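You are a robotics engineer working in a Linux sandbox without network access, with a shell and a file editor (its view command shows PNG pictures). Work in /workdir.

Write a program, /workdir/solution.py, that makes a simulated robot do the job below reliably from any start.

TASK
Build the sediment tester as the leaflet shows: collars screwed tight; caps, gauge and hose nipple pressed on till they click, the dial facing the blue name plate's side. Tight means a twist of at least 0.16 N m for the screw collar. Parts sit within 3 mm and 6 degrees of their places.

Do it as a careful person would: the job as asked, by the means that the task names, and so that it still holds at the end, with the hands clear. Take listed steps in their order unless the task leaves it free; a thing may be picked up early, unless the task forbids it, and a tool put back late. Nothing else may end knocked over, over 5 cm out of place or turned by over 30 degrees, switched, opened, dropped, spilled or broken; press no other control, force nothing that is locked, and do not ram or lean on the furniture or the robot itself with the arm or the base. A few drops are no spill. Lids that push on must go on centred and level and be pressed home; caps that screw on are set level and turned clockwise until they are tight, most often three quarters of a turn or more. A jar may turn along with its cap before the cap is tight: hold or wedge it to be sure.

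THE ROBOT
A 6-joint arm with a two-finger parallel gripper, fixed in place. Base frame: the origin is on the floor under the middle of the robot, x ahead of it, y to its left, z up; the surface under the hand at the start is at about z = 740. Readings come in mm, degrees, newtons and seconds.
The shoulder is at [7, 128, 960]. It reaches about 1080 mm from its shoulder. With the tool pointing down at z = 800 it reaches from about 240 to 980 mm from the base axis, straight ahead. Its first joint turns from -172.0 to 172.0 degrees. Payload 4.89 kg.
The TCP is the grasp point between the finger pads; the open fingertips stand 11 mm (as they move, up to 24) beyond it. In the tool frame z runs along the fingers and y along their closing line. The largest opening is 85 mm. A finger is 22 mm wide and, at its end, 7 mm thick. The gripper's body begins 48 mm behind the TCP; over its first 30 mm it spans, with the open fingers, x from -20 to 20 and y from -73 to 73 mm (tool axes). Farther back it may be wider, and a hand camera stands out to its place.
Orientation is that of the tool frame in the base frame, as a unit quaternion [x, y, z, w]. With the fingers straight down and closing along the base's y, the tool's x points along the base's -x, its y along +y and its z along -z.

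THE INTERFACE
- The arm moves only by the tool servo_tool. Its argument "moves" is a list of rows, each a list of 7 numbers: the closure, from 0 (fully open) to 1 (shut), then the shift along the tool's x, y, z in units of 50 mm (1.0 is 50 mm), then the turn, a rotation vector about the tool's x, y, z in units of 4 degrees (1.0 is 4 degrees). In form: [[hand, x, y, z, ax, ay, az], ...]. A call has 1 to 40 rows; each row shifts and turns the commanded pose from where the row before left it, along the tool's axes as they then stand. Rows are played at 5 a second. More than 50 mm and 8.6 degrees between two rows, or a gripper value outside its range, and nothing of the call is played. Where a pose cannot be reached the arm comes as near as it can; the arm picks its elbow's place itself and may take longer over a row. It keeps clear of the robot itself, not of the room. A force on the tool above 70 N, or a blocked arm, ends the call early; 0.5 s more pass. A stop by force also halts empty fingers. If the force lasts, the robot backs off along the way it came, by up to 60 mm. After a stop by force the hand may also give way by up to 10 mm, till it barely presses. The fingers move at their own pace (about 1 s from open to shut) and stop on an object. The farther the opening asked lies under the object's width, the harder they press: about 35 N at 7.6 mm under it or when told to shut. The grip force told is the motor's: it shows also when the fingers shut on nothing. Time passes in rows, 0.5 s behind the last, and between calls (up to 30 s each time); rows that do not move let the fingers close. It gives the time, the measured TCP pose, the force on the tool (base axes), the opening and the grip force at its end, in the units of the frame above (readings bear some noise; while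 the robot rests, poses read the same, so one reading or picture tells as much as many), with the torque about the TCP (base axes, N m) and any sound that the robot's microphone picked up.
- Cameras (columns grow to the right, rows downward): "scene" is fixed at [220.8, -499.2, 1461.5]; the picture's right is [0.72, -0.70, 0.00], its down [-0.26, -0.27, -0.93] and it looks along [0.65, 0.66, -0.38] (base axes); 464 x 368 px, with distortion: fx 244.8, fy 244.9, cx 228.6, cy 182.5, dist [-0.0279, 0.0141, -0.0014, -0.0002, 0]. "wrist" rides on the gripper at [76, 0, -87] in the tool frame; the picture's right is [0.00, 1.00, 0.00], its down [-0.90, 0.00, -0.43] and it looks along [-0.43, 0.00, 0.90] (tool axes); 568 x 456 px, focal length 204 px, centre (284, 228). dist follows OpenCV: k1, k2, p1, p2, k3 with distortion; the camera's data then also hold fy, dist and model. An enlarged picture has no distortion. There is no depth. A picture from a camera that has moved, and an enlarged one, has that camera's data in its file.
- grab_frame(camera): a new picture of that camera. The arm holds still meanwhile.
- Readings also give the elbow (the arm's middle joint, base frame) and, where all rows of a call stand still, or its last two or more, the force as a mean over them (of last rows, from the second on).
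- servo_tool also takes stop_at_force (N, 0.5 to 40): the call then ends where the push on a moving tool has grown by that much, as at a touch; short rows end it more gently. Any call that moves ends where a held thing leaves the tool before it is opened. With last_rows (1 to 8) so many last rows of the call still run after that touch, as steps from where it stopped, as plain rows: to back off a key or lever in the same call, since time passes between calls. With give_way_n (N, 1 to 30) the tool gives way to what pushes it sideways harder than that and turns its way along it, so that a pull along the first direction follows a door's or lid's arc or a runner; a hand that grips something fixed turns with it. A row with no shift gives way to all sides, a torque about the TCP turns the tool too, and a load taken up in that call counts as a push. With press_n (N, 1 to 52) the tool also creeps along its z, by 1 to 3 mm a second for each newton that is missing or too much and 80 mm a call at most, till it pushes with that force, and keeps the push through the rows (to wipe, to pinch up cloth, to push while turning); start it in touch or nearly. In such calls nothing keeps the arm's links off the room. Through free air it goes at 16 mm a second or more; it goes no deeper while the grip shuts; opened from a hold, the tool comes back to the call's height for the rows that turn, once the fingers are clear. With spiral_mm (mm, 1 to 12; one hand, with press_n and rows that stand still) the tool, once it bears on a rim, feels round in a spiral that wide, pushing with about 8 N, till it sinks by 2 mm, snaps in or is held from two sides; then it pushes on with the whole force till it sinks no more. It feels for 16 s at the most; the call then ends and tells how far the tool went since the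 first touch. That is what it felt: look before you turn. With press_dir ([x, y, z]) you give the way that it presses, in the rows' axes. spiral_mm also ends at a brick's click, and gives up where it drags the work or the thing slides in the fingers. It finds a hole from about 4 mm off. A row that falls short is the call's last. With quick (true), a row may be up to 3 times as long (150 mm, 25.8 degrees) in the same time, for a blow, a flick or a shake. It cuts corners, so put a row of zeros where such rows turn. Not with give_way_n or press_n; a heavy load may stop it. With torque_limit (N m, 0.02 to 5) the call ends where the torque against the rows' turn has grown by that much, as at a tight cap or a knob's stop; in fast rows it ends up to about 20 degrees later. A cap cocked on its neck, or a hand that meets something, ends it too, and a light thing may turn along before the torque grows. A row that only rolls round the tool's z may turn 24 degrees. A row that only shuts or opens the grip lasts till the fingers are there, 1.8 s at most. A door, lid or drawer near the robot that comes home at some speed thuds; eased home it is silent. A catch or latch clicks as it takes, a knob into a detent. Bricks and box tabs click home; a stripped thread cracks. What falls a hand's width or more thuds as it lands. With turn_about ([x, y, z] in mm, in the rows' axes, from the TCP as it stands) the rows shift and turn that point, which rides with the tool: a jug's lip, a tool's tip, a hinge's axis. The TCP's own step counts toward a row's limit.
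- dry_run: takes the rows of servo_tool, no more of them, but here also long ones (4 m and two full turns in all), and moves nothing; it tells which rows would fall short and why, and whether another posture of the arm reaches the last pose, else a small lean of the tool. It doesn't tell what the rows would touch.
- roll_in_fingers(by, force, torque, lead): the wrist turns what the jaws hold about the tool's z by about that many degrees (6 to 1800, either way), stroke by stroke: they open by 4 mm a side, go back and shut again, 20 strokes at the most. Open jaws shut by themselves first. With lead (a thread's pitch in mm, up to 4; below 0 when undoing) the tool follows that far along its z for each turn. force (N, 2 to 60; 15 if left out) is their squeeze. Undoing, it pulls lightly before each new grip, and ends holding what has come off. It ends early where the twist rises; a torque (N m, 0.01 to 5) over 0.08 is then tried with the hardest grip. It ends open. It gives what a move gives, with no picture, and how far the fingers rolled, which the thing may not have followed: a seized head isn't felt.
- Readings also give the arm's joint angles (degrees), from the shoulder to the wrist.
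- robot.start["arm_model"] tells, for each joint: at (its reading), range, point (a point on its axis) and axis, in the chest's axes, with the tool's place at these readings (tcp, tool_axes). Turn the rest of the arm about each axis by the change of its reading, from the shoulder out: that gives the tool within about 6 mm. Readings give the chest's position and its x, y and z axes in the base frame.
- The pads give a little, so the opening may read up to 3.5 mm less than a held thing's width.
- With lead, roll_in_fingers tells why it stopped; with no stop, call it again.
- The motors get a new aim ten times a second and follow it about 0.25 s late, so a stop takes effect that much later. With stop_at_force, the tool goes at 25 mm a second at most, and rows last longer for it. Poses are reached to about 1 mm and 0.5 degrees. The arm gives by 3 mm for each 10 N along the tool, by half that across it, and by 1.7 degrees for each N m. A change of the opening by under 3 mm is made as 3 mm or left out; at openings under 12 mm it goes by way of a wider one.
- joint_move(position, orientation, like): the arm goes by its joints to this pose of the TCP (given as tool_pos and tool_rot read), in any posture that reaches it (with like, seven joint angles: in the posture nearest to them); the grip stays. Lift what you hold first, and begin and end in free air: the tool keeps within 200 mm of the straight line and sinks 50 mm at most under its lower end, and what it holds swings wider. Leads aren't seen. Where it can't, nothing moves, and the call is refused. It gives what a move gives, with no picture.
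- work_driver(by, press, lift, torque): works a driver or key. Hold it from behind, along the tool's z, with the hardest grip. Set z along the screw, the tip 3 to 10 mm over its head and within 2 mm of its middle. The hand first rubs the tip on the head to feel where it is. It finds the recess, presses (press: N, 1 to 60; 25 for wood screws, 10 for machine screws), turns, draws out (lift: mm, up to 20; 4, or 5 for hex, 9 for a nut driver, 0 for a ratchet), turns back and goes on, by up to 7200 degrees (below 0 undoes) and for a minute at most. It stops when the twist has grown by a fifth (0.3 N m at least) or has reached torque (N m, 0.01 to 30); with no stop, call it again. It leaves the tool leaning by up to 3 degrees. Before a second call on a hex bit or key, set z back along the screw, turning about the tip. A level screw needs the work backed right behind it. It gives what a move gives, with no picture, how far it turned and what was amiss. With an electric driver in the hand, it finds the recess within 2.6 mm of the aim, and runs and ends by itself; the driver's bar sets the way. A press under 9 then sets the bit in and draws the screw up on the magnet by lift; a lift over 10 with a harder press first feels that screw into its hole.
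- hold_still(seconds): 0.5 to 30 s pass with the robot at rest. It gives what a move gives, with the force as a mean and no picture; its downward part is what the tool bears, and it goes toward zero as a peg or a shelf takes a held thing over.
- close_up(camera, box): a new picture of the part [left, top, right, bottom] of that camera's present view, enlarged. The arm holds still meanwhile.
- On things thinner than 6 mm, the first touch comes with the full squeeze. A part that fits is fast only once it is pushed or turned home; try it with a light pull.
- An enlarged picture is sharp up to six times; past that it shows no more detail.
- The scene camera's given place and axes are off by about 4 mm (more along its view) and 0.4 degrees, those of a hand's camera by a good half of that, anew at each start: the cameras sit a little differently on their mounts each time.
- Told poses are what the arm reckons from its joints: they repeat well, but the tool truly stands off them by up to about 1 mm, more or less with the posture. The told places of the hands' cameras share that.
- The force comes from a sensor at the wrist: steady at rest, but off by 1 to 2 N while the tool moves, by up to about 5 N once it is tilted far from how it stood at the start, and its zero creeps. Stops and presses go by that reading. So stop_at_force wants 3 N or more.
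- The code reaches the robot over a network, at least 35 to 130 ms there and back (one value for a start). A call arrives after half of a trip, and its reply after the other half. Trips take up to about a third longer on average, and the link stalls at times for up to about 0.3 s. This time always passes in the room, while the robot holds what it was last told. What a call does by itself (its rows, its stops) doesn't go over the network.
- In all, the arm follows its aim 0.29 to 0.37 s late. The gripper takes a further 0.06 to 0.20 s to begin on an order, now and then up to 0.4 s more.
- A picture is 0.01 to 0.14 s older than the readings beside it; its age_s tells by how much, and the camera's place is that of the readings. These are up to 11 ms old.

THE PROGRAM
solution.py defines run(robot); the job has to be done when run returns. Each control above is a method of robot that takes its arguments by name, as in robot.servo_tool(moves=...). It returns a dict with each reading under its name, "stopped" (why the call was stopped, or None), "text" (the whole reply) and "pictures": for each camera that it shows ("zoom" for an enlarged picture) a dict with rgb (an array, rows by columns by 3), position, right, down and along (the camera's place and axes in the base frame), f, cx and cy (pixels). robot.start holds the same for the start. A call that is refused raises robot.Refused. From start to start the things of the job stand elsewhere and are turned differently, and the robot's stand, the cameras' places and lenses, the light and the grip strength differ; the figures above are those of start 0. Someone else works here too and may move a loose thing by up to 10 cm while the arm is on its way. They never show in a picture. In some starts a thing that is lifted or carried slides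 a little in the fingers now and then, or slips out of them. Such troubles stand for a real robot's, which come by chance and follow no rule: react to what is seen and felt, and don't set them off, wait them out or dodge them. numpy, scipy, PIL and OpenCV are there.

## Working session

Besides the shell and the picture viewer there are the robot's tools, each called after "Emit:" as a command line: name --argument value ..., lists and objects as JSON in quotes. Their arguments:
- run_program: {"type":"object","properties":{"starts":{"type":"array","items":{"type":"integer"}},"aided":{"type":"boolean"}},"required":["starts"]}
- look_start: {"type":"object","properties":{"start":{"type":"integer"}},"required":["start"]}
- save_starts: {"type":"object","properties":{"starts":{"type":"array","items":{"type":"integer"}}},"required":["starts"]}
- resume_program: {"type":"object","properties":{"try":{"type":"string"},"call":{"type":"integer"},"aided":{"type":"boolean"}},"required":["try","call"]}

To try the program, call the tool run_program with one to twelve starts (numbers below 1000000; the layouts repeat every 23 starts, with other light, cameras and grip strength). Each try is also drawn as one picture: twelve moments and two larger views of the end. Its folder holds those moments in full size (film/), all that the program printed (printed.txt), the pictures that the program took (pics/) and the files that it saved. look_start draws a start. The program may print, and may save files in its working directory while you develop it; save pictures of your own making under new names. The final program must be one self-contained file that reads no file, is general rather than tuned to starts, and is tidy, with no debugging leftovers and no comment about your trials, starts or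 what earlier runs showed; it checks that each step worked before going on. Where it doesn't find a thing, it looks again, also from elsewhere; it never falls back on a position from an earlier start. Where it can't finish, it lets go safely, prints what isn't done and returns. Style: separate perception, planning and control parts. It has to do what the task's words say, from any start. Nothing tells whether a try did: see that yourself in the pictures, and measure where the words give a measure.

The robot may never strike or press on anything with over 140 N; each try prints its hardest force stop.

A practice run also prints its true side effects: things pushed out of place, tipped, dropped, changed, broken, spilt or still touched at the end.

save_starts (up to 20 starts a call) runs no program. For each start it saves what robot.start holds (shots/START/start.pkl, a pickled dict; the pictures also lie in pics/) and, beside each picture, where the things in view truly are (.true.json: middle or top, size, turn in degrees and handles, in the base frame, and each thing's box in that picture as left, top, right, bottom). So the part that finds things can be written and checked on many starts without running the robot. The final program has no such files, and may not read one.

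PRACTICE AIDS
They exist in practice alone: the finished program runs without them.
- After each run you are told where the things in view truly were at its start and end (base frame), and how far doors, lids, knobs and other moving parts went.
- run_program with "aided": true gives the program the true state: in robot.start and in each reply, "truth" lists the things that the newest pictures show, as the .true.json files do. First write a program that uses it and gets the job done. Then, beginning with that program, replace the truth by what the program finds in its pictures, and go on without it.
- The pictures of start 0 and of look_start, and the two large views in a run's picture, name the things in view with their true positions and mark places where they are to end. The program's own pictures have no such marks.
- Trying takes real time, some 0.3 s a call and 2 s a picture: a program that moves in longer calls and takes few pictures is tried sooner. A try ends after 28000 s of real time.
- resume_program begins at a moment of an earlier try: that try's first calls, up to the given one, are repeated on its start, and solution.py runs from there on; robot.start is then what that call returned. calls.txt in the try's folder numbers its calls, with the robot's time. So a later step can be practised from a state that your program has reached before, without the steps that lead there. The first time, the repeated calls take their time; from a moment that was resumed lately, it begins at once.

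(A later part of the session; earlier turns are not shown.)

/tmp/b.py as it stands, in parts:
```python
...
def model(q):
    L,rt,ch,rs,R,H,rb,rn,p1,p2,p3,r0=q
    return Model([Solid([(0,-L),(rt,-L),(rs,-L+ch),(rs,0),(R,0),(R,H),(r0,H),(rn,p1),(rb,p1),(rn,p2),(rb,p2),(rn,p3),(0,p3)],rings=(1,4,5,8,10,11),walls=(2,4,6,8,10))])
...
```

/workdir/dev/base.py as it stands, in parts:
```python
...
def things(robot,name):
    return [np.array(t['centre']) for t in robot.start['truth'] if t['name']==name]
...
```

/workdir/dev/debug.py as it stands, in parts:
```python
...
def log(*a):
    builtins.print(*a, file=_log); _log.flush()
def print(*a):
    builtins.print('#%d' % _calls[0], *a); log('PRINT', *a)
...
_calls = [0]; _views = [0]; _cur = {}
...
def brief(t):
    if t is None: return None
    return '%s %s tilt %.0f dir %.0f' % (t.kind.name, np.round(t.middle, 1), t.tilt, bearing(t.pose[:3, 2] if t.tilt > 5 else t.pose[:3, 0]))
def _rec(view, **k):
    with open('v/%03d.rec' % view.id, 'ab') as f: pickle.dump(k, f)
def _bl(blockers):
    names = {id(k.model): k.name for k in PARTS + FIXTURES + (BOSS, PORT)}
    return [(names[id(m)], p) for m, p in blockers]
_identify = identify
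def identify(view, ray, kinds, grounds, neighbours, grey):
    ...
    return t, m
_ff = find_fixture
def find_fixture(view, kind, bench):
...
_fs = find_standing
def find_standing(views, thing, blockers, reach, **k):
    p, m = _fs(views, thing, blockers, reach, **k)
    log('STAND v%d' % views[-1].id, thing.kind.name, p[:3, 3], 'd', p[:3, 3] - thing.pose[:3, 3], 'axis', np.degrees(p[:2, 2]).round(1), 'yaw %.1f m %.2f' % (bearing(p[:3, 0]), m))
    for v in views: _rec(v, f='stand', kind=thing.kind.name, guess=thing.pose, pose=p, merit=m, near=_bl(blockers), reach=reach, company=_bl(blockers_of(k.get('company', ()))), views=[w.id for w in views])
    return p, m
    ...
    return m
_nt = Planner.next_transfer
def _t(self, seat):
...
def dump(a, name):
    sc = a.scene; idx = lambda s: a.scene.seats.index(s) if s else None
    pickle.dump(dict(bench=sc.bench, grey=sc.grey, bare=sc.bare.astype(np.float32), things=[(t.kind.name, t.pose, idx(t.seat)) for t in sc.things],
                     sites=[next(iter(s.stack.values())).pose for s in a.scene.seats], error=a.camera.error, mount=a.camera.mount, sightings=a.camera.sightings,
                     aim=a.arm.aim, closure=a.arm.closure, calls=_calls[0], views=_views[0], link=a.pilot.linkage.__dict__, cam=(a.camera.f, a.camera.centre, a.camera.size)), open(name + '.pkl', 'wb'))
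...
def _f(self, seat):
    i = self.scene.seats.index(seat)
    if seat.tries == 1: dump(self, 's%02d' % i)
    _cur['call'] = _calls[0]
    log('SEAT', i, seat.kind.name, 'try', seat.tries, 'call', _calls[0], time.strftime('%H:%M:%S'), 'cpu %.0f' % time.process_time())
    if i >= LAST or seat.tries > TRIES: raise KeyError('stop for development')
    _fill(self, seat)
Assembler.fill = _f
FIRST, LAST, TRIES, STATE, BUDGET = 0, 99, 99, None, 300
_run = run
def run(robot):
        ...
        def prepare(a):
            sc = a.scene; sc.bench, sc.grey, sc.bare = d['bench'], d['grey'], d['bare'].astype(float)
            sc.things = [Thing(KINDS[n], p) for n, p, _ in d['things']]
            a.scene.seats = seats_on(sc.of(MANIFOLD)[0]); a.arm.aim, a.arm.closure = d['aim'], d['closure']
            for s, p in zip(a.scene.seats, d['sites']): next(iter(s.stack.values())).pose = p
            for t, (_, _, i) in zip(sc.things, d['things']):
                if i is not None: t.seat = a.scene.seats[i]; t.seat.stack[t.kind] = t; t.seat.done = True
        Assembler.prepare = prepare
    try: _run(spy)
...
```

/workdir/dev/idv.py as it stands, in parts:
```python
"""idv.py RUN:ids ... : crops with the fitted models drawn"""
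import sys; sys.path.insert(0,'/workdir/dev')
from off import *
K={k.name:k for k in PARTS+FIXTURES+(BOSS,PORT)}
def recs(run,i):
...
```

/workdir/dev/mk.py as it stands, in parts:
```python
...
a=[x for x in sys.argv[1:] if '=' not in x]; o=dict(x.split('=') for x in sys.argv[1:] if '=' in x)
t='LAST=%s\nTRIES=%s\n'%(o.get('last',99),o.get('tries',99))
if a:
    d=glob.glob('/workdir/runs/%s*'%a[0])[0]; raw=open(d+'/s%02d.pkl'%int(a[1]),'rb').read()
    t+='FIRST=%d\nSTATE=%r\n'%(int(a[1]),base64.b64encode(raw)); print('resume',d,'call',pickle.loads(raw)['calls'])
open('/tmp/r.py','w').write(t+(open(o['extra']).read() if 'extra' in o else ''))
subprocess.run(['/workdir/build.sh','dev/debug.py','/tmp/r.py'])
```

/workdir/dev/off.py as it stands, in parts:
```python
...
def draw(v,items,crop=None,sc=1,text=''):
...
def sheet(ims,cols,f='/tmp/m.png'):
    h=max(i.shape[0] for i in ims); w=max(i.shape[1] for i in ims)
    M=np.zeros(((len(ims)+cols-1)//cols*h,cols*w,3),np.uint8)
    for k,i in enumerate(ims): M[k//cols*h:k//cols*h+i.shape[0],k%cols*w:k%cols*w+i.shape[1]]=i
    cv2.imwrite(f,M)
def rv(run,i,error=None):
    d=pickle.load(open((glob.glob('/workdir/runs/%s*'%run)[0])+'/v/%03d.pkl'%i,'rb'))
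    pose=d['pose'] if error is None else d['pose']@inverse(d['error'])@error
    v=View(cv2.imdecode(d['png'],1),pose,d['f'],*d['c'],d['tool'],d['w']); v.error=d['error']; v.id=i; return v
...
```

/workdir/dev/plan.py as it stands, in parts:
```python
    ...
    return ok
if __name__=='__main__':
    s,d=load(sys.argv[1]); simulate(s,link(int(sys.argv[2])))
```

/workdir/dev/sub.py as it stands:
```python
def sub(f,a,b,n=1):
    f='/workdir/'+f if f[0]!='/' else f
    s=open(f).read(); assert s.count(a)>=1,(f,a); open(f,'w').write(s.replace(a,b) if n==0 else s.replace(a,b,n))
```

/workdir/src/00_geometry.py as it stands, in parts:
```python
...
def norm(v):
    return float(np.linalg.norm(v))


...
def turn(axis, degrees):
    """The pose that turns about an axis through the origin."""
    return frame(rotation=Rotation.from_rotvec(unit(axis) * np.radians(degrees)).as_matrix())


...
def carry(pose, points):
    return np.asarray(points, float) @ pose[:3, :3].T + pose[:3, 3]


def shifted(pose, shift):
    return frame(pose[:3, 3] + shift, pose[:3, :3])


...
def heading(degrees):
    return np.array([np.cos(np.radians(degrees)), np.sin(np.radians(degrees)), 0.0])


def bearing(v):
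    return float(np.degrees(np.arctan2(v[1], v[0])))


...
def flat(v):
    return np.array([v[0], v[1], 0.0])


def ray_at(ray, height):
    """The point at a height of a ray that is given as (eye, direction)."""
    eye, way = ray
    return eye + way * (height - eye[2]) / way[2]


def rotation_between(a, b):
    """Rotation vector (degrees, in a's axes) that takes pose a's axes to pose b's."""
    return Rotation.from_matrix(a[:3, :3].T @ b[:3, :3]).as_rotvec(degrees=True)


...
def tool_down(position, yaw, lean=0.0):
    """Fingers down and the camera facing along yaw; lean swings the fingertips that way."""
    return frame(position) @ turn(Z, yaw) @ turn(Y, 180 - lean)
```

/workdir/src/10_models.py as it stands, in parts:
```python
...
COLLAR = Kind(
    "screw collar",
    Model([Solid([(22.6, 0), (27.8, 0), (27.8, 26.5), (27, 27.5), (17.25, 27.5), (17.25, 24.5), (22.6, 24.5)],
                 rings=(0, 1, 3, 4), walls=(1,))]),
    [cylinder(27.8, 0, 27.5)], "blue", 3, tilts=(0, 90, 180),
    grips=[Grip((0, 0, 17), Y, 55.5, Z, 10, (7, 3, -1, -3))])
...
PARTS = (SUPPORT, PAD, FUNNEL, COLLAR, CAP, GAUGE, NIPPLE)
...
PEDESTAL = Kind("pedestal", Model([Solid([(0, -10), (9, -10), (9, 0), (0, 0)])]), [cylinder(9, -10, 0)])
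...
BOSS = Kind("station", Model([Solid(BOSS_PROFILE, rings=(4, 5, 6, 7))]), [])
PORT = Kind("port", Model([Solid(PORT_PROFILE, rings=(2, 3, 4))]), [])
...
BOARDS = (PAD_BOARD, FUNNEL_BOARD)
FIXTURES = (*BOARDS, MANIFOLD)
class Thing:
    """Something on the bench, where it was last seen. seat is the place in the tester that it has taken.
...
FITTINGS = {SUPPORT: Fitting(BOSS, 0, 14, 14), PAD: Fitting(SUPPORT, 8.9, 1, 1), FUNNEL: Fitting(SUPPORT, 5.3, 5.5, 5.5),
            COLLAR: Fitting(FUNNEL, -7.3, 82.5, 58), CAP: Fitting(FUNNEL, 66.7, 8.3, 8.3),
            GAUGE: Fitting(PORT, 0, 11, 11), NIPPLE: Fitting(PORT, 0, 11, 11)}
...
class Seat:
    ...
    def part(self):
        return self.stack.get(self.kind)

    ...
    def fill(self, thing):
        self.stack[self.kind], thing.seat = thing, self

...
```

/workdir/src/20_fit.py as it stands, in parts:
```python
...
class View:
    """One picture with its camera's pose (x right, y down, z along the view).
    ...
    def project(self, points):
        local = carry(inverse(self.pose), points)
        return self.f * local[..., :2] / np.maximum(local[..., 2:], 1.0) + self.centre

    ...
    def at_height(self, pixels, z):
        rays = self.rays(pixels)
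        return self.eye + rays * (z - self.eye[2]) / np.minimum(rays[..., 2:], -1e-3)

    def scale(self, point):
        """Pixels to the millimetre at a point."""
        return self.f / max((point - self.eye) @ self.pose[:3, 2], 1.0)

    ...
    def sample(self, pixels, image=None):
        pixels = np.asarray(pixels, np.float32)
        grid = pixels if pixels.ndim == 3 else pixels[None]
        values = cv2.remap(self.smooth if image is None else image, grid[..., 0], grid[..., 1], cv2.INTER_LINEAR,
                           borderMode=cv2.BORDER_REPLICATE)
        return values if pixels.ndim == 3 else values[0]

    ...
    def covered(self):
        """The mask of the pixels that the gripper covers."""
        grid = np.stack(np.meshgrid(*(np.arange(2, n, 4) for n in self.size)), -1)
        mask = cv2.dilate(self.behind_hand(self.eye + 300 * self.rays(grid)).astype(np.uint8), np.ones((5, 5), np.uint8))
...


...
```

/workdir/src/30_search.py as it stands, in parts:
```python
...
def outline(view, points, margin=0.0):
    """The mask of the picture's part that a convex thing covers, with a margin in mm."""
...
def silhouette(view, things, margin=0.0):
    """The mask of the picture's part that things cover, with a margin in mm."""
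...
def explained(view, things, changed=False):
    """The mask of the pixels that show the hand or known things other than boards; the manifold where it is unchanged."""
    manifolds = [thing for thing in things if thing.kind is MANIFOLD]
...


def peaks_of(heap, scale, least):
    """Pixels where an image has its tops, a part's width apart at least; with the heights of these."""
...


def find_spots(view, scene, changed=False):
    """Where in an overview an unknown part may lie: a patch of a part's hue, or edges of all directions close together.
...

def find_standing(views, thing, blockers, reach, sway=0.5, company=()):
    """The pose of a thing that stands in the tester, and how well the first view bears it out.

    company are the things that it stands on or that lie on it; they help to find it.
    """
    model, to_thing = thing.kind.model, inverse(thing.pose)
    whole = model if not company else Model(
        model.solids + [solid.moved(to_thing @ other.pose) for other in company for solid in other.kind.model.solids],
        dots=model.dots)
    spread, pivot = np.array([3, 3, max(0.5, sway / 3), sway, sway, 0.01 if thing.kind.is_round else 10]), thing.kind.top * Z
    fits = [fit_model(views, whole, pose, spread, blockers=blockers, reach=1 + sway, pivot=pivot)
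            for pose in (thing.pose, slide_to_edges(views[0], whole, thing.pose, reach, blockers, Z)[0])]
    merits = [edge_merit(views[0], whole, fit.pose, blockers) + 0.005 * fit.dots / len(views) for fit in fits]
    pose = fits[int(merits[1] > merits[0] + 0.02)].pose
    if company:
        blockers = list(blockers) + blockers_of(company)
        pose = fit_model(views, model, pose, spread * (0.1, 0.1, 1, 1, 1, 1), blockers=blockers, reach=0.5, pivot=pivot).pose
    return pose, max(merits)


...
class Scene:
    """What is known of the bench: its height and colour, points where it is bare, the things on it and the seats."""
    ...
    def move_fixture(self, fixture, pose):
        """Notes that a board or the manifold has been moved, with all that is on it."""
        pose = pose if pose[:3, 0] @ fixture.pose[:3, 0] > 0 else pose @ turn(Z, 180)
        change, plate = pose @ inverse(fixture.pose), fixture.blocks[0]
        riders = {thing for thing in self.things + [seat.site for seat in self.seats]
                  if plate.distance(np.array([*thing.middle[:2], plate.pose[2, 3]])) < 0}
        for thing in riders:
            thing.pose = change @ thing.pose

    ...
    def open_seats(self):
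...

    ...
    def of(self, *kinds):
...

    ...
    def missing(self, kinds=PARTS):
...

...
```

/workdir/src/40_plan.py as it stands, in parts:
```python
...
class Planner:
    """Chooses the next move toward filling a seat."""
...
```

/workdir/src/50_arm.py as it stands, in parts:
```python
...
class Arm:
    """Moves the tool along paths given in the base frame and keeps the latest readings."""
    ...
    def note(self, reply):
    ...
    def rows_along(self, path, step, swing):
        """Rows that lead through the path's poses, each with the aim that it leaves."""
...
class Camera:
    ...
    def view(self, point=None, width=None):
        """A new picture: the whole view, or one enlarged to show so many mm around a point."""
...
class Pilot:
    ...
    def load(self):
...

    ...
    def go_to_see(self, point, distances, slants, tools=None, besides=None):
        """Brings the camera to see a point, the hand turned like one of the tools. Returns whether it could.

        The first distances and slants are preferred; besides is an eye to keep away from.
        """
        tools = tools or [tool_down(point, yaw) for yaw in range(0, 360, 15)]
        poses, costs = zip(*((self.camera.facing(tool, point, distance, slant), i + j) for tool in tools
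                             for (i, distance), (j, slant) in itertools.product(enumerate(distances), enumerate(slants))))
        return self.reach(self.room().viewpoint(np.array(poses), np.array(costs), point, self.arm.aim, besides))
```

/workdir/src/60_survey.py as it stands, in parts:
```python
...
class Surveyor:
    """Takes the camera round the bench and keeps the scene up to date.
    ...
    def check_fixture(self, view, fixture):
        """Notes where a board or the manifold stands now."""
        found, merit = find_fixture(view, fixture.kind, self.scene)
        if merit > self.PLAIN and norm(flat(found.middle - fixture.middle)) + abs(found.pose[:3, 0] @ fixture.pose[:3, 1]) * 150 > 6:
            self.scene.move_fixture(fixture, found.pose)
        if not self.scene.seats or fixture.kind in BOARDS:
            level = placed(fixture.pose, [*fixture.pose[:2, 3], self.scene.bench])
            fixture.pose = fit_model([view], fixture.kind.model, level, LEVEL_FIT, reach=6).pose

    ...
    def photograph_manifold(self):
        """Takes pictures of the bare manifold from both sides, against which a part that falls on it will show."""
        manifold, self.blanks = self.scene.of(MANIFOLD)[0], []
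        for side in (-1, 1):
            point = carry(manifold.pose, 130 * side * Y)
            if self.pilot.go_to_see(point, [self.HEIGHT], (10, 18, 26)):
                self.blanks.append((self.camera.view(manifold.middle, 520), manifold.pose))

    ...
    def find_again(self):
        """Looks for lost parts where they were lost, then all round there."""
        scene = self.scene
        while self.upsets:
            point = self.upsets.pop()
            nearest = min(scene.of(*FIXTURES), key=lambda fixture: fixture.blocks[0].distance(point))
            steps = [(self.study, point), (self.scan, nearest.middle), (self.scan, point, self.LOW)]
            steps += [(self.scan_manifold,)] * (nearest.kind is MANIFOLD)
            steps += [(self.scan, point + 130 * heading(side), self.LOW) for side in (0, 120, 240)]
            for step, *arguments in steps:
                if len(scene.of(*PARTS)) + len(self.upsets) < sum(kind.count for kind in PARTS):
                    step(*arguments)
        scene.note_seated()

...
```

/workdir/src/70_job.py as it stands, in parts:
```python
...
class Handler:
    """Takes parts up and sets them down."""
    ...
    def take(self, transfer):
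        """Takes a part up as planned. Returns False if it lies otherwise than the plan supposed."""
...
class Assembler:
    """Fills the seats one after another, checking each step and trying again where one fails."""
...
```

```bash
cd /workdir && cat > /tmp/e3.py <<'E'
import sys; sys.path.insert(0,'/workdir/dev')
from sub import sub
f='src/60_survey.py'
sub(f,'''            for step, *arguments in steps:
                if len(scene.of(*PARTS)) + len(self.upsets) < sum(kind.count for kind in PARTS):
''','''            known = len(scene.of(*PARTS))
            for step, *arguments in steps:
                if scene.missing() and len(scene.of(*PARTS)) == known:
''')
sub(f,'''        if merit > self.PLAIN and norm(flat(found.middle - fixture.middle)) + abs(found.pose[:3, 0] @ fixture.pose[:3, 1]) * 150 > 6:
            self.scene.move_fixture(fixture, found.pose)
''','''        if merit > self.PLAIN:
            pose = max((found.pose @ turn(Z, yaw) for yaw in range(0, 360, 90)), key=lambda way: way[:3, 0] @ fixture.pose[:3, 0])
            if norm((pose - fixture.pose)[:2] * [120, 0, 0, 1]) > 6:
                self.scene.move_fixture(fixture, pose)
''')
sub('src/30_search.py','''        pose = pose if pose[:3, 0] @ fixture.pose[:3, 0] > 0 else pose @ turn(Z, 180)
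''','')
sub(f,'''        for side in (-1, 1):
            point = carry(manifold.pose, 130 * side * Y)
            if self.pilot.go_to_see(point, [self.HEIGHT], (10, 18, 26)):
''','''        for side in (-90, 90):
            tools = [tool_down(manifold.middle, bearing(manifold.pose[:3, 0]) + side + swing) for swing in (-15, 0, 15)]
            if self.pilot.go_to_see(manifold.middle, [self.HEIGHT], (16, 22), tools):
''')
sub('src/50_arm.py','''        tools = tools or [tool_down(point, yaw) for yaw in range(0, 360, 15)]
''','''        outward = bearing(point - self.linkage.base)
        tools = tools or [tool_down(point, outward, lean) @ turn(Z, roll) for lean in (0, 30) for roll in range(0, 360, 15)]
''')
f='dev/debug.py'
s=open('/workdir/'+f).read()
a=s.index('_identify = identify'); b=s.index('_ff = find_fixture')
s=s[:a]+'''def _things(scene): return [(t.kind.name, t.pose, t.seat is not None) for t in scene.things]
def _ready(scene): return [(s.kind.name, s.pose) for s in scene.seats if s.is_ready]
def _finds(F): return ' | '.join('%.2f %s%s' % (m, 'P ' * t.propped, brief(t)) for m, t in F[:2])
_identify = identify
def identify(view, ray, kinds, scene, propped=False):
    t0 = time.process_time(); F = _identify(view, ray, kinds, scene, propped)
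    log('IDENT v%d' % view.id, 'P' * propped, ray_at(ray, 760)[:2].round(), _finds(F), '%.0fs' % (time.process_time() - t0))
    m, t = F[0] if F else (0, None)
    _rec(view, f='identify', ray=ray, kinds=[k.name for k in kinds], propped=propped, merit=m, kind=t and t.kind.name, pose=t and t.pose, things=_things(scene), ready=_ready(scene), grey=scene.grey, bench=scene.bench)
    return F
_cc = cross_check
def cross_check(things, first, second, scene):
    F = sorted(_cc(things, first, second, scene), key=lambda f: -f[0]); log('CROSS v%d v%d' % (first.id, second.id), len(things), _finds(F))
    for v in (first, second) if F else (): _rec(v, f='cross', merit=F[0][0], kind=F[0][1].kind.name, pose=F[0][1].pose)
    return F
_search = Surveyor.search
def _se(self, view, changed=False):
    log('SEARCH v%d' % view.id, view.at_height(view.size / 2, 760)[:2].round(), [k.name[-6:] for k in self.scene.missing()])
    _rec(view, f='search', kind=None, things=_things(self.scene), grey=self.scene.grey, bench=self.scene.bench, changed=np.packbits(changed) if changed is not False else None)
    _search(self, view, changed)
Surveyor.search = _se
_mf = Scene.move_fixture
def _m(self, fixture, pose): log('MOVED', fixture.kind.name, (pose - fixture.pose)[:3, 3], rotation_between(fixture.pose, pose)); _mf(self, fixture, pose)
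Scene.move_fixture = _m
_lose = Surveyor.lose
def _lo(self, thing): log('LOSE', brief(thing)); _lose(self, thing)
Surveyor.lose = _lo
'''+s[b:]
s=s.replace('FIXTURES + (BOSS, PORT)','FIXTURES + (BOSS, PORT, PEDESTAL)')
s=s.replace('''def find_standing(views, thing, blockers, reach, **k):
    p, m = _fs(views, thing, blockers, reach, **k)''','''def find_standing(views, thing, blockers, reach, sway=0.5, company=()):
    p, m = _fs(views, thing, blockers, reach, sway, company); k = dict(company=company)''')
s=s.replace('''        for v in views: _rec''','''        for v in views[-1:]: _rec''')
s=s.replace("    for v in views: _rec(v, f='stand'","    for v in views[-1:]: _rec(v, f='stand'")
s=s.replace('''_nt = Planner.next_transfer''','''_insp = Assembler.inspect
def _i(self, seat):
    _lk.clear(); part = seat.part
    try: _insp(self, seat)
    finally: log('INSPECT', part.kind.name, 'off', part.pose[:3, 3] - seat.pose[:3, 3], 'tilt %.1f m %.2f' % (part.tilt, _lk[0][0] if _lk else -1))
Assembler.inspect = _i
_nt = Planner.next_transfer''')
s=s.replace("things=[(t.kind.name, t.pose, idx(t.seat)) for t in sc.things],","things=[(t.kind.name, t.pose, idx(t.seat)) for t in sc.things], flags=[(t.propped, t.trusted) for t in sc.things],\n                     done=[s.done for s in sc.seats], upsets=a.surveyor.upsets, wary=a.surveyor.wary, tried=a.planner.tried,\n                     blanks=[(cv2.imencode('.jpg', v.rgb)[1], v.pose, v.f, v.centre + .5, v.tool, p) for v, p in a.surveyor.blanks],")
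s=s.replace('''    if seat.tries == 1: dump(self, 's%02d' % i)
''','''    dump(self, 's%02d' % i if seat.tries == 1 else 's%02d%02d' % (i, seat.tries))
''')
s=s.replace('''                if i is not None: t.seat = a.scene.seats[i]; t.seat.stack[t.kind] = t; t.seat.done = True
''','''                if i is not None: a.scene.seats[i].fill(t)
            for s in sc.seats: s.done = s.part is not None
            for s, done in zip(sc.seats, d.get('done', ())): s.done = done
            for t, f in zip(sc.things, d.get('flags', ())): t.propped, t.trusted = f
            for s in sc.seats:
                items = sorted(s.stack.items(), key=lambda kv: ([BOSS, PORT] + list(FITTINGS)).index(kv[0])); s.stack.clear(); s.stack.update(items)
            a.surveyor.upsets, a.surveyor.wary, a.planner.tried = d.get('upsets', []), d.get('wary', False), d.get('tried', [])
            a.surveyor.blanks = [(View(cv2.imdecode(j, 1), pose, f, *c, tool), p) for j, pose, f, c, tool, p in d.get('blanks', ())]
''')
s=s.replace('''FIRST, LAST, TRIES, STATE, BUDGET = 0, 99, 99, None, 300
''','''FIRST, LAST, TRIES, STATE, BUDGET, SKIP, DROP, SEED = 0, 99, 99, None, 400, 0, 0, 0
_prep = Assembler.prepare
def _p(self):
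    _prep(self)
    for seat in self.scene.seats[:SKIP]:
        t = Thing(seat.kind, shifted(seat.pose, -5.9 * Z * (seat.kind is COLLAR))); self.scene.things.append(t); seat.fill(t); seat.done = True
Assembler.prepare = _p
_take, _follow, _drop = Handler.take, Arm.follow, {}
def _tk(self, transfer):
    _drop.clear()
    if DROP:
        rng = np.random.default_rng([SEED, _calls[0], int(abs(transfer.take.tool[0, 3]) * 100)])
        n = _cur.setdefault('drops', {}).get(id(transfer.places.seat or self.scene.open_seats[0]), 0)
        if rng.random() < DROP * 0.5 ** n: _drop.update(share=rng.random(), lift=rng.random() < 0.25, pilot=self.pilot, key=id(transfer.places.seat or self.scene.open_seats[0]))
    return _take(self, transfer)
Handler.take = _tk
def _fo(self, path, step=40.0, swing=7.5, rest=1, **o):
    if _drop and _drop['pilot'].carried is not None and (_drop['lift'] or step == 40):
        rows = self.rows_along(path, step, swing)[:36]; k = int(_drop['share'] * len(rows)); rows = rows[:k + 2]
        _cur['drops'][_drop['key']] = _cur['drops'].get(_drop['key'], 0) + 1; _drop.clear()
        wide = max(0, 1 - (self.opening + 5) / 85)
        self.robot.servo_tool(moves=[[self.closure if i < k else wide] + r[1:] for i, (r, _) in enumerate(rows)] + [[wide] + [0.] * 6] * 2)
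        self.note(self.robot.servo_tool(moves=[[self.closure] + [0.] * 6] * 2)); self.aim = self.pose.copy(); log('FORCED DROP'); return False
    return _follow(self, path, step, swing, rest, **o)
Arm.follow = _fo
''')
open('/workdir/'+f,'w').write(s)
sub('dev/mk.py',"""t='LAST=%s\\nTRIES=%s\\n'%(o.get('last',99),o.get('tries',99))""","""t='LAST=%s\\nTRIES=%s\\nSKIP=%s\\nDROP=%s\\nSEED=%s\\nBUDGET=%s\\n'%(o.get('last',99),o.get('tries',99),o.get('skip',0),o.get('drop',0),o.get('seed',0),o.get('budget',400))""")
sub('dev/mk.py',"'/s%02d.pkl'%int(a[1])","'/s%s.pkl'%a[1].zfill(2)")
sub('dev/mk.py',"'FIRST=%d\\nSTATE=%r\\n'%(int(a[1]),base64.b64encode(raw))","'STATE=%r\\n'%base64.b64encode(raw)")
for f in ('dev/idv.py','dev/plan.py'): sub(f,'FIXTURES+(BOSS,PORT)','FIXTURES+(BOSS,PORT,PEDESTAL)')
E
python3 /tmp/e3.py
cat > /tmp/sp.py <<'E'
import sys,time; sys.path.insert(0,'/workdir/dev')
from plan import *
# find_spots on the recorded overviews of batch 041: rank of true neutral parts among spots
for n in range(1,9):
    run='041_start%d'%n; s,d=load(run,'s00'); allt=list(s.things)
    L=open('/workdir/runs/%s/log.txt'%run).read().split('SEAT')[0].split('CAL')[1]
    import re
    for i in sorted(set(map(int,re.findall(r'FIX v(\d+)',L)))):
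        v=rv(run,i); s.things=[t for t in allt if t.kind in FIXTURES]
        S=[x for x in find_spots(v,s) if norm(x[1]-v.size/2)<.45*456]; out=[]
        for m,p,h in sorted(S,key=lambda x:-x[0]):
            t=min([t for t in allt if t.kind in PARTS],key=lambda t:norm(v.project(t.middle)-p)); e=norm(v.project(t.middle)-p)/v.scale(t.middle)
            if h is None and t.kind.hue and e<40: continue
            out.append('%s:%.3f'%((t.kind.name[-3:]+'%.0f'%e if e<27 and t.kind.hue==h else '-'+(h or '')[:1]),m) if h is None or not(e<27 and t.kind.hue==h) else t.kind.name[-3:])
        miss=[t.kind.name for t in allt if t.kind in PARTS and norm(v.project(t.middle)-v.size/2)<.43*456 and not v.covered[tuple(v.project(t.middle).astype(int)[::-1])] and not any(norm(v.project(t.middle)-p)/v.scale(t.middle)<27 and h==t.kind.hue for m,p,h in S)]
        print(n,i,' '.join(out[:16]),'MISS' if miss else '',miss or '')
E
OMP_NUM_THREADS=1 python3 /tmp/sp.py
```

```text
1 20 lar nel nel ort14:0.076 ort6:0.074 -:0.043 -:0.034 -:0.034 -:0.030 uge24:0.027 -:0.027 -:0.025 -:0.019 -:0.019 -:0.017 -:0.016  
1 27 cap cap cap ort8:0.042 pad8:0.041 ort11:0.038 ort14:0.035 pad9:0.033 pad10:0.032 pad8:0.026 pad6:0.026 ort17:0.026 -:0.024 -:0.017 -:0.017 -:0.014  
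1 41 lar nel nel nel lar lar lar -:0.033 uge25:0.032 -:0.032 -:0.027 -:0.025 -:0.018 -:0.015 -:0.013 -:0.012 MISS ['hose nipple']
2 28 cap cap ort4:0.059 pad12:0.039 pad12:0.035 -:0.031 -:0.029 -:0.028 -:0.028 ort22:0.028 ort17:0.026 -:0.023 -:0.022 -:0.018 -:0.018 -:0.018  
2 36 cap cap cap ort5:0.073 -:0.045 pad10:0.037 pad8:0.037 pad10:0.035 -:0.031 ort7:0.030 pad9:0.027 pad8:0.026 -:0.023 -:0.022 ort14:0.022 -:0.020  
2 46 lar nel nel nel lar lar lar lar -:0.036 -:0.035 -:0.035 -:0.034 -:0.034 uge22:0.033 -:0.032 -:0.032  
3 19 lar nel nel uge19:0.049 -:0.040 -:0.035 -:0.035 -:0.034 -:0.028 -:0.026 -:0.021 -:0.020 -:0.017 -:0.017 -:0.017 uge19:0.013  
3 30 cap cap cap ort12:0.068 ort10:0.065 ort14:0.055 -:0.053 ort11:0.051 ort16:0.046 pad9:0.043 pad9:0.041 pad6:0.035 pad8:0.034 -:0.029 -:0.021 -:0.019  
3 43 lar lar lar nel nel nel uge13:0.053 -:0.034 ple14:0.034 -:0.033 -:0.029 -:0.029 ple26:0.027 -:0.019 -:0.014 -:0.014  
4 22 cap -:0.051 -:0.037 pad14:0.031 ort6:0.031 -:0.030 -:0.026 uge8:0.022 -:0.022 -:0.022 ple20:0.022 -:0.016 -:0.014 -:0.012 -:0.012 -:0.012  
4 32 cap cap cap ort2:0.046 ort14:0.044 ort11:0.039 -:0.034 ort14:0.034 pad8:0.031 pad7:0.030 pad7:0.022 ort20:0.021 -:0.020 -:0.018 -:0.018 pad7:0.017  
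4 42 lar lar lar nel nel nel -:0.050 -:0.039 -:0.034 -:0.032 -:0.029 -:0.024 -:0.022 -:0.021 -:0.019 -:0.019 MISS ['hose nipple']
5 20 lar nel -:0.058 -:0.032 -:0.030 -:0.030 -:0.027 -:0.025 -:0.024 -:0.023 -:0.019 -:0.019 -:0.018 -:0.017 -:0.017 -:0.014  
5 28 cap cap cap -:0.065 ort9:0.058 -:0.051 pad7:0.043 pad10:0.040 pad9:0.032 -:0.031 pad9:0.030 ort22:0.029 ort17:0.027 pad9:0.021 -:0.020 -:0.019 MISS ['pad support']
5 41 lar lar lar nel nel nel -:0.051 uge15:0.041 -:0.038 -:0.035 -:0.032 -:0.020 -:0.020 -:0.020 -:0.015 -:0.014  
5 51 lar nel -:0.068 -:0.037 -:0.033 -:0.033 -:0.030 -:0.028 -:0.025 -:0.024 -:0.019 -:0.018 -:0.017 -:0.016 -:0.014 -:0.014  
5 114 cap -:0.075 -:0.054 -:0.044 pad10:0.041 ort16:0.039 pad12:0.036 -:0.031 -:0.027 -:0.025 -:0.024 -:0.022 -:0.021 -:0.021 -:0.018 ort13:0.017 MISS ['screw collar']
5 118 lar lar nel -:0.063 -:0.057 -:0.036 -:0.027 -:0.025 -:0.024 -:0.024 -:0.021 -:0.018 -:0.015 -:0.015 -:0.015 -:0.014  
5 134 lar lar nel nel nel lar -:0.043 -:0.036 -:0.035 uge14:0.035 -:0.034 -:0.033 -:0.025 -:0.022 -:0.021 uge16:0.019  
5 142 cap cap cap -:0.075 ort12:0.047 pad6:0.045 -:0.042 pad11:0.039 pad7:0.035 pad12:0.035 ort15:0.032 -:0.032 -:0.030 ort21:0.024 -:0.023 -:0.017 MISS ['pad support']
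6 25 cap cap ort8:0.058 pad15:0.040 pad13:0.039 -:0.035 -:0.034 ort22:0.033 ort16:0.033 -:0.032 -:0.029 -:0.025 -:0.020 -:0.020 -:0.020 -:0.019  
6 33 cap cap cap ort10:0.067 ort13:0.052 -:0.047 -:0.045 ort12:0.041 pad8:0.034 pad7:0.032 pad9:0.029 ort11:0.029 -:0.022 pad8:0.021 -:0.020 -:0.020  
6 42 lar lar lar nel nel nel uge1:0.076 -:0.033 -:0.030 -:0.027 -:0.019 -:0.017 -:0.017 -:0.014 ple11:0.014 -:0.013  
7 21 -:0.050 ort13:0.049 ort20:0.042 -:0.034 -:0.029 -:0.026 -:0.025 -:0.024 -:0.020 ple24:0.020 -:0.019 -:0.018 -:0.017 -:0.016 -:0.016 -:0.016  
7 28 cap cap cap ort11:0.060 ort16:0.055 -:0.044 ort7:0.043 -:0.037 pad8:0.037 pad9:0.034 pad8:0.032 pad7:0.030 ort18:0.021 -:0.020 ort18:0.019 pad8:0.018  
7 40 lar lar nel nel nel lar -:0.036 -:0.034 -:0.031 -:0.031 uge8:0.030 -:0.028 -:0.025 ple27:0.023 -:0.023 -:0.023  
8 18 lar ort15:0.048 -:0.042 ort22:0.041 -:0.033 -:0.027 -:0.024 -:0.020 -:0.019 -:0.017 -:0.017 -:0.016 -:0.015 -:0.013 -:0.013 -:0.012 MISS ['filter funnel']
8 22 cap cap cap ort10:0.067 ort12:0.058 ort13:0.057 -:0.052 -:0.045 pad9:0.043 ort13:0.038 pad8:0.038 pad4:0.037 ort25:0.033 pad8:0.030 -:0.025 -:0.022  
8 36 lar lar lar nel nel nel -:0.046 -:0.045 -:0.045 -:0.033 -:0.032 -:0.028 -:0.025 -:0.024 -:0.015 -:0.013 MISS ['hose nipple']
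8 48 -:0.059 ort13:0.056 -:0.041 -:0.037 -:0.033 -:0.032 -:0.022 -:0.022 -:0.014 -:0.014 -:0.013 -:0.012 -:0.011 -:0.010 -:0.010 -:0.010 MISS ['screw collar', 'filter funnel']
8 118 lar lar nel nel -:0.061 -:0.056 -:0.036 -:0.030 -:0.028 -:0.025 -:0.021 -:0.019 -:0.018 -:0.018 -:0.018 -:0.016  
```

```bash
cd /workdir && grep -n "def find_spots" -A32 /tmp/src_041/30_search.py; cat > /tmp/sp2.py <<'E'
import sys,time; sys.path.insert(0,'/workdir/dev')
from plan import *
ims=[]
for n,i in ((1,41),(4,42),(8,36),(5,28)):
    run='041_start%d'%n; s,d=load(run,'s00'); allt=list(s.things); v=rv(run,i)
    s.things=[t for t in allt if t.kind in FIXTURES or t.kind.hue]
    im=draw(v,[])
    for m,p,h in sorted(find_spots(v,s),key=lambda x:-x[0])[:8]:
        cv2.circle(im,tuple(p.astype(int)),5,(0,0,255)); cv2.putText(im,'%.0f'%(1000*m),tuple(p.astype(int)+6),0,.4,(0,0,255))
    for t in allt:
        if t.kind in PARTS and not t.kind.hue: cv2.circle(im,tuple(v.project(t.middle).astype(int)),20,(0,255,0))
    ims.append(im)
sheet(ims,2)
E
python3 /tmp/sp2.py
```

```text
172:def find_spots(view, things, bench):
173-    """Pixels of an overview where an unknown part may lie, each with its colour; the likeliest come first."""
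174-    odd, known = oddness(view, things)
175-    scale = view.scale(view.at_height(view.size / 2, bench))
176-    spots = []
177-    masks = colour_masks(view.smooth, bench_grey(view))
178-    for colour in HUES:
179-        mask = cv2.morphologyEx((masks[colour] & ~known).astype(np.uint8), cv2.MORPH_CLOSE, np.ones((int(8 * scale),) * 2, np.uint8))
180-        _, labels, stats, _ = cv2.connectedComponentsWithStats(mask)
181-        small = (labels > 0) & (stats[labels, cv2.CC_STAT_AREA] < 7000 * scale ** 2)
182-        solid = cv2.morphologyEx(small.astype(np.uint8), cv2.MORPH_CLOSE, np.ones((int(20 * scale),) * 2, np.uint8))
183-        spots += [(2 + height, pixel, colour) for pixel, height in peaks_of(solid, scale, 0.3)]
184-    ring = np.array([r * heading(a) for r in (40, 48) for a in range(0, 360, 10)])
185-    for pixel, height in peaks_of(odd, scale, 0.08):
186-        around = view.sample(view.project(view.at_height(pixel, bench + 12) + ring), odd.astype(np.float32))
187-        spots.append((height - around.mean(), pixel, None))
188-    return [(pixel, colour) for merit, pixel, colour in sorted(spots, key=lambda s: -s[0]) if merit > 0.08]
189-
190-
191-def find_bare_bench(view, things, bench):
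192-    """Points of the bench that have nothing around them."""
193-    odd, known = oddness(view, things)
194-    scale = view.scale(view.at_height(view.size / 2, bench))
195-    plain = (odd < 0.15) & ~known & (np.abs(view.smooth / bench_grey(view) - 1).max(2) < 0.22)
196-    room = cv2.distanceTransform(np.pad(plain, 1).astype(np.uint8), cv2.DIST_L2, 3)[1:-1, 1:-1]
197-    stride = int(25 * scale)
198-    return view.at_height(np.argwhere(room[::stride, ::stride] > 55 * scale)[:, ::-1] * stride, bench)
199-
200-
201-def resting_poses(kind, ground, on_board):
202-    """For each way in which a part may lie on a top of that height, its poses over the origin."""
203-    rests = kind.rests + ([frame(kind.perch * Z)] if on_board and kind.perch is not None else [])
204-    return [[frame(ground * Z) @ turn(Z, yaw) @ rest
```

View /tmp/m.png

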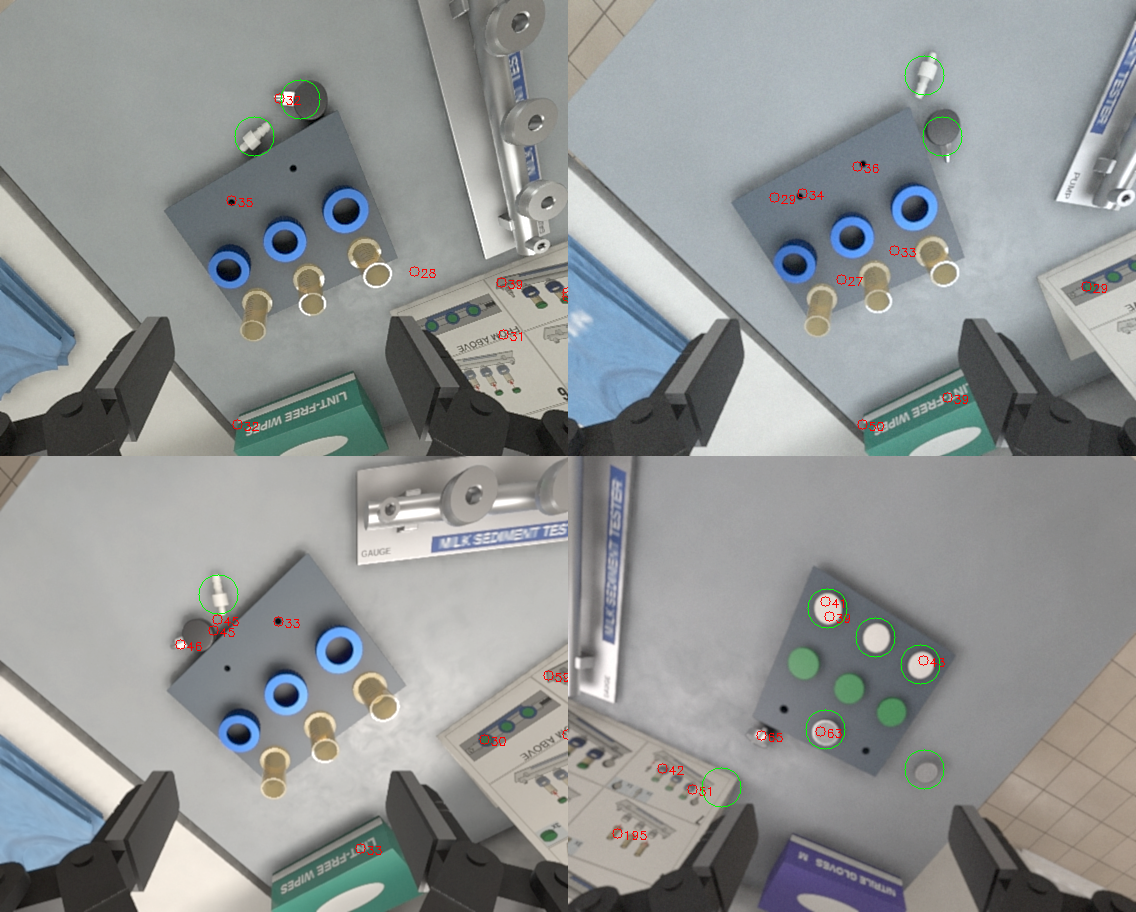

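```bash
cd /workdir && grep -n "def oddness" -A22 /tmp/src_041/30_search.py; cat > /tmp/sp3.py <<'E'
import sys,time,re; sys.path.insert(0,'/workdir/dev')
from plan import *
D=[]
for n in range(1,9):
    run='041_start%d'%n; s,d=load(run,'s00'); allt=list(s.things)
    L=open('/workdir/runs/%s/log.txt'%run).read().split('SEAT')[0].split('CAL')[1]
    for i in sorted(set(map(int,re.findall(r'FIX v(\d+)',L)))):
        if i<52: D.append((n,i,rv(run,i),allt,s.bench))
def blur(a,s): return cv2.GaussianBlur(a.astype(np.float32),(0,0),s)
def disc(a,r):
    k=cv2.getStructuringElement(cv2.MORPH_ELLIPSE,(2*int(r)+1,)*2).astype(np.float32); return cv2.filter2D(a.astype(np.float32),-1,k/k.sum())
def edges(v,things,t0,t1):
    st,an=v.crisp; e=np.clip((st-t0)/(t1-t0),0,1)*~explained(v,things)
    for b in things:
        if b.kind in BOARDS:
            m=np.zeros(e.shape,np.uint8)
            for a,c in b.kind.model.lines: cv2.line(m,*[tuple(int(x) for x in v.project(carry(b.pose,p))) for p in (a,c)],1,5)
            e=e*(1-m)
    return e,an
def varB(t0,t1,sig,mode):
    def f(v,things,sc):
        e,an=edges(v,things,t0,t1)
        g=lambda a: blur(disc(a,18*sc),sig*sc)
        tot=g(e); coh=np.hypot(g(e*np.cos(an)),g(e*np.sin(an)))
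        return tot-mode*coh
    return f
def varA(v,things,sc,lo=.35,hi=1.0):
    tone=np.sqrt(v.smooth+10); t8=np.clip(tone*15,0,255).astype(np.uint8)
    bg=cv2.medianBlur(t8,2*int(45*sc)+1)/15
    for b in things:
        if b.kind in BOARDS:
            top=outline(v,carry(b.pose,np.array([l[0] for l in b.kind.model.lines[:4]])))
            whole=silhouette(v,[b],3)
            if top.sum()>500:
                c=np.median(tone[top],0); d=np.abs(tone-c).max(2)
                bg=np.where((whole&(d<np.abs(tone-bg).max(2)))[...,None],c,bg)
    odd=np.clip((np.abs(tone-bg).max(2)-lo)/(hi-lo),0,1)*~explained(v,things)
    return blur(odd,11*sc)
def test(name,f,k=1.5,show=False):
    R=[];E=[];M=[]
    for n,i,v,allt,bench in D:
        things=[t for t in allt if t.kind in FIXTURES or t.kind.hue]; sc=v.scale(v.at_height(v.size/2,bench))
        heap=f(v,things,sc); ring=np.array([r*heading(a) for r in (50,58) for a in range(0,360,10)]); S=[]
        for p,h in peaks_of(heap,sc,0.004):
            if norm(p-v.size/2)<.45*456: S.append((h-k*np.median(v.sample(v.project(v.at_height(p,bench+12)+ring),heap)),p))
        T=[t for t in allt if t.kind in PARTS and not t.kind.hue]; dist=lambda t,p:norm(v.project(t.middle)-p)/v.scale(t.middle)
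        F=[m for m,p in S if all(dist(t,p)>40 for t in T)]
        for t in T:
            if norm(v.project(t.middle)-v.size/2)<.40*456 and not v.covered[tuple(v.project(t.middle).astype(int)[::-1])]:
                c=[(m,dist(t,p)) for m,p in S if dist(t,p)<24]
                r=sum(x>max(c)[0] for x in F) if c else 20; R.append(r); E+=[max(c)[1]] if c else []; M+=[max(c)[0]] if c else []
                if show and r>1: print('   ',n,i,t.kind.name,r,c)
    R=np.array(R); print(name,len(R),'rank0 %d <=1 %d <=3 %d miss %d'%((R==0).sum(),(R<=1).sum(),(R<=3).sum(),(R==20).sum()),'err %.1f'%np.mean(E),'merits',np.percentile(M,[2,10,50]).round(3))
if __name__=='__main__':
  test('A',varA,1)
  for t0,t1 in ((1,3),(1.5,4),(2,6)):
    for sig in (6,9):
        for mode in (0,1): test('B %s'%((t0,t1,sig,mode),),varB(t0,t1,sig,mode))
E
OMP_NUM_THREADS=1 python3 /tmp/sp3.py
```

```text
144:def oddness(view, things):
145-    """How much each pixel stands out from the bench or board around it, and which pixels known things explain."""
146-    boards = [thing for thing in things if thing.kind in BOARDS]
147-    grounds = [board_top(view, board) for board in boards]
148-    bare = ~silhouette(view, boards, 2)
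149-    known = view.covered | silhouette(view, [thing for thing in things if thing not in boards], 8)
150-    known |= ~np.any([bare] + grounds, 0)
151-    tone = np.clip(np.sqrt(view.smooth + 10) * 15, 0, 255).astype(np.uint8)
152-    scale = view.scale(view.at_height(view.size / 2, things[0].pose[2, 3]))
153-    contrast = np.zeros(tone.shape[:2], np.float32)
154-    for ground in [bare] + grounds:
155-        shown = ground & ~known
156-        if shown.any():
157-            filled = np.where(shown[..., None], tone, np.median(tone[shown], 0).astype(np.uint8))
158-            around = cv2.medianBlur(filled, 2 * int(min(50 * scale, 100)) + 1)
159-            contrast[shown] = cv2.absdiff(tone, around).max(2)[shown]
160-    slope = np.sqrt(sum(g ** 2 for g in view.slopes(1.0)).mean(2))
161-    odd = np.clip((contrast - 4) / 16, 0, 0.6) + np.clip((slope - 1.2) / 4, 0, 0.6)
162-    return odd * ~known, known
163-
164-
165-def peaks_of(image, scale, least):
166-    """Pixels where an image, blurred to the size of a part, has its tops; with the heights of these."""
A 69 rank0 60 <=1 67 <=3 68 miss 0 err 6.1 merits [0.5  0.65 0.8 ]
B (1, 3, 6, 0) 69 rank0 35 <=1 53 <=3 63 miss 1 err 11.5 merits [0.21 0.22 0.33]
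B (1, 3, 6, 1) 69 rank0 11 <=1 21 <=3 46 miss 0 err 9.2 merits [0.19 0.2  0.25]
B (1, 3, 9, 0) 69 rank0 39 <=1 58 <=3 67 miss 2 err 10.0 merits [0.18 0.2  0.28]
B (1, 3, 9, 1) 69 rank0 10 <=1 26 <=3 63 miss 0 err 9.4 merits [0.18 0.19 0.22]
B (1.5, 4, 6, 0) 69 rank0 34 <=1 44 <=3 58 miss 1 err 9.6 merits [0.19 0.21 0.28]
B (1.5, 4, 6, 1) 69 rank0 12 <=1 22 <=3 43 miss 0 err 8.5 merits [0.18 0.19 0.22]
B (1.5, 4, 9, 0) 69 rank0 41 <=1 52 <=3 66 miss 2 err 8.2 merits [0.17 0.18 0.24]
B (1.5, 4, 9, 1) 69 rank0 14 <=1 26 <=3 60 miss 1 err 9.0 merits [0.15 0.17 0.2 ]
B (2, 6, 6, 0) 69 rank0 29 <=1 40 <=3 53 miss 1 err 8.4 merits [0.17 0.18 0.23]
B (2, 6, 6, 1) 69 rank0 10 <=1 19 <=3 47 miss 0 err 8.3 merits [0.14 0.16 0.2 ]
B (2, 6, 9, 0) 69 rank0 43 <=1 51 <=3 60 miss 0 err 7.2 merits [0.14 0.15 0.21]
B (2, 6, 9, 1) 69 rank0 14 <=1 30 <=3 57 miss 1 err 9.0 merits [0.12 0.13 0.19]
```

```bash
cd /workdir && cat > /tmp/sp4.py <<'E'
import sys; sys.path.insert(0,'/tmp')
from sp3 import *
for lo,hi in ((.25,.7),(.35,1),(.5,1.5)):
    for k in (1,1.5,2.5): test('A %s'%((lo,hi,k),),lambda v,t,s:varA(v,t,s,lo,hi),k)
B=varB(1.5,4,9,0)
test('A+B',lambda v,t,s:varA(v,t,s)+B(v,t,s),1.5,True)
test('A',varA,1.5,True)
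E
OMP_NUM_THREADS=1 python3 /tmp/sp4.py
```

```text
A (0.25, 0.7, 1) 69 rank0 53 <=1 64 <=3 68 miss 0 err 6.2 merits [0.49 0.71 0.77]
A (0.25, 0.7, 1.5) 69 rank0 50 <=1 59 <=3 67 miss 0 err 6.2 merits [0.4  0.61 0.71]
A (0.25, 0.7, 2.5) 69 rank0 40 <=1 49 <=3 63 miss 0 err 6.2 merits [0.2  0.42 0.57]
A (0.35, 1, 1) 69 rank0 60 <=1 67 <=3 68 miss 0 err 6.1 merits [0.5  0.65 0.8 ]
A (0.35, 1, 1.5) 69 rank0 60 <=1 67 <=3 68 miss 0 err 6.1 merits [0.46 0.63 0.76]
A (0.35, 1, 2.5) 69 rank0 61 <=1 64 <=3 68 miss 0 err 6.1 merits [0.37 0.53 0.68]
A (0.5, 1.5, 1) 69 rank0 53 <=1 61 <=3 67 miss 1 err 6.0 merits [0.4 0.5 0.8]
A (0.5, 1.5, 1.5) 69 rank0 59 <=1 65 <=3 68 miss 1 err 6.0 merits [0.39 0.48 0.79]
A (0.5, 1.5, 2.5) 69 rank0 59 <=1 66 <=3 68 miss 1 err 6.0 merits [0.38 0.45 0.76]
A+B 69 rank0 55 <=1 69 <=3 69 miss 0 err 5.4 merits [0.69 0.8  0.98]
    5 28 pad support 7 [(np.float32(0.13885418), np.float64(7.7824317868637065))]
    8 22 pad support 2 [(np.float32(0.6472275), np.float64(14.105668093380341))]
A 69 rank0 60 <=1 67 <=3 68 miss 0 err 6.1 merits [0.46 0.63 0.76]
```

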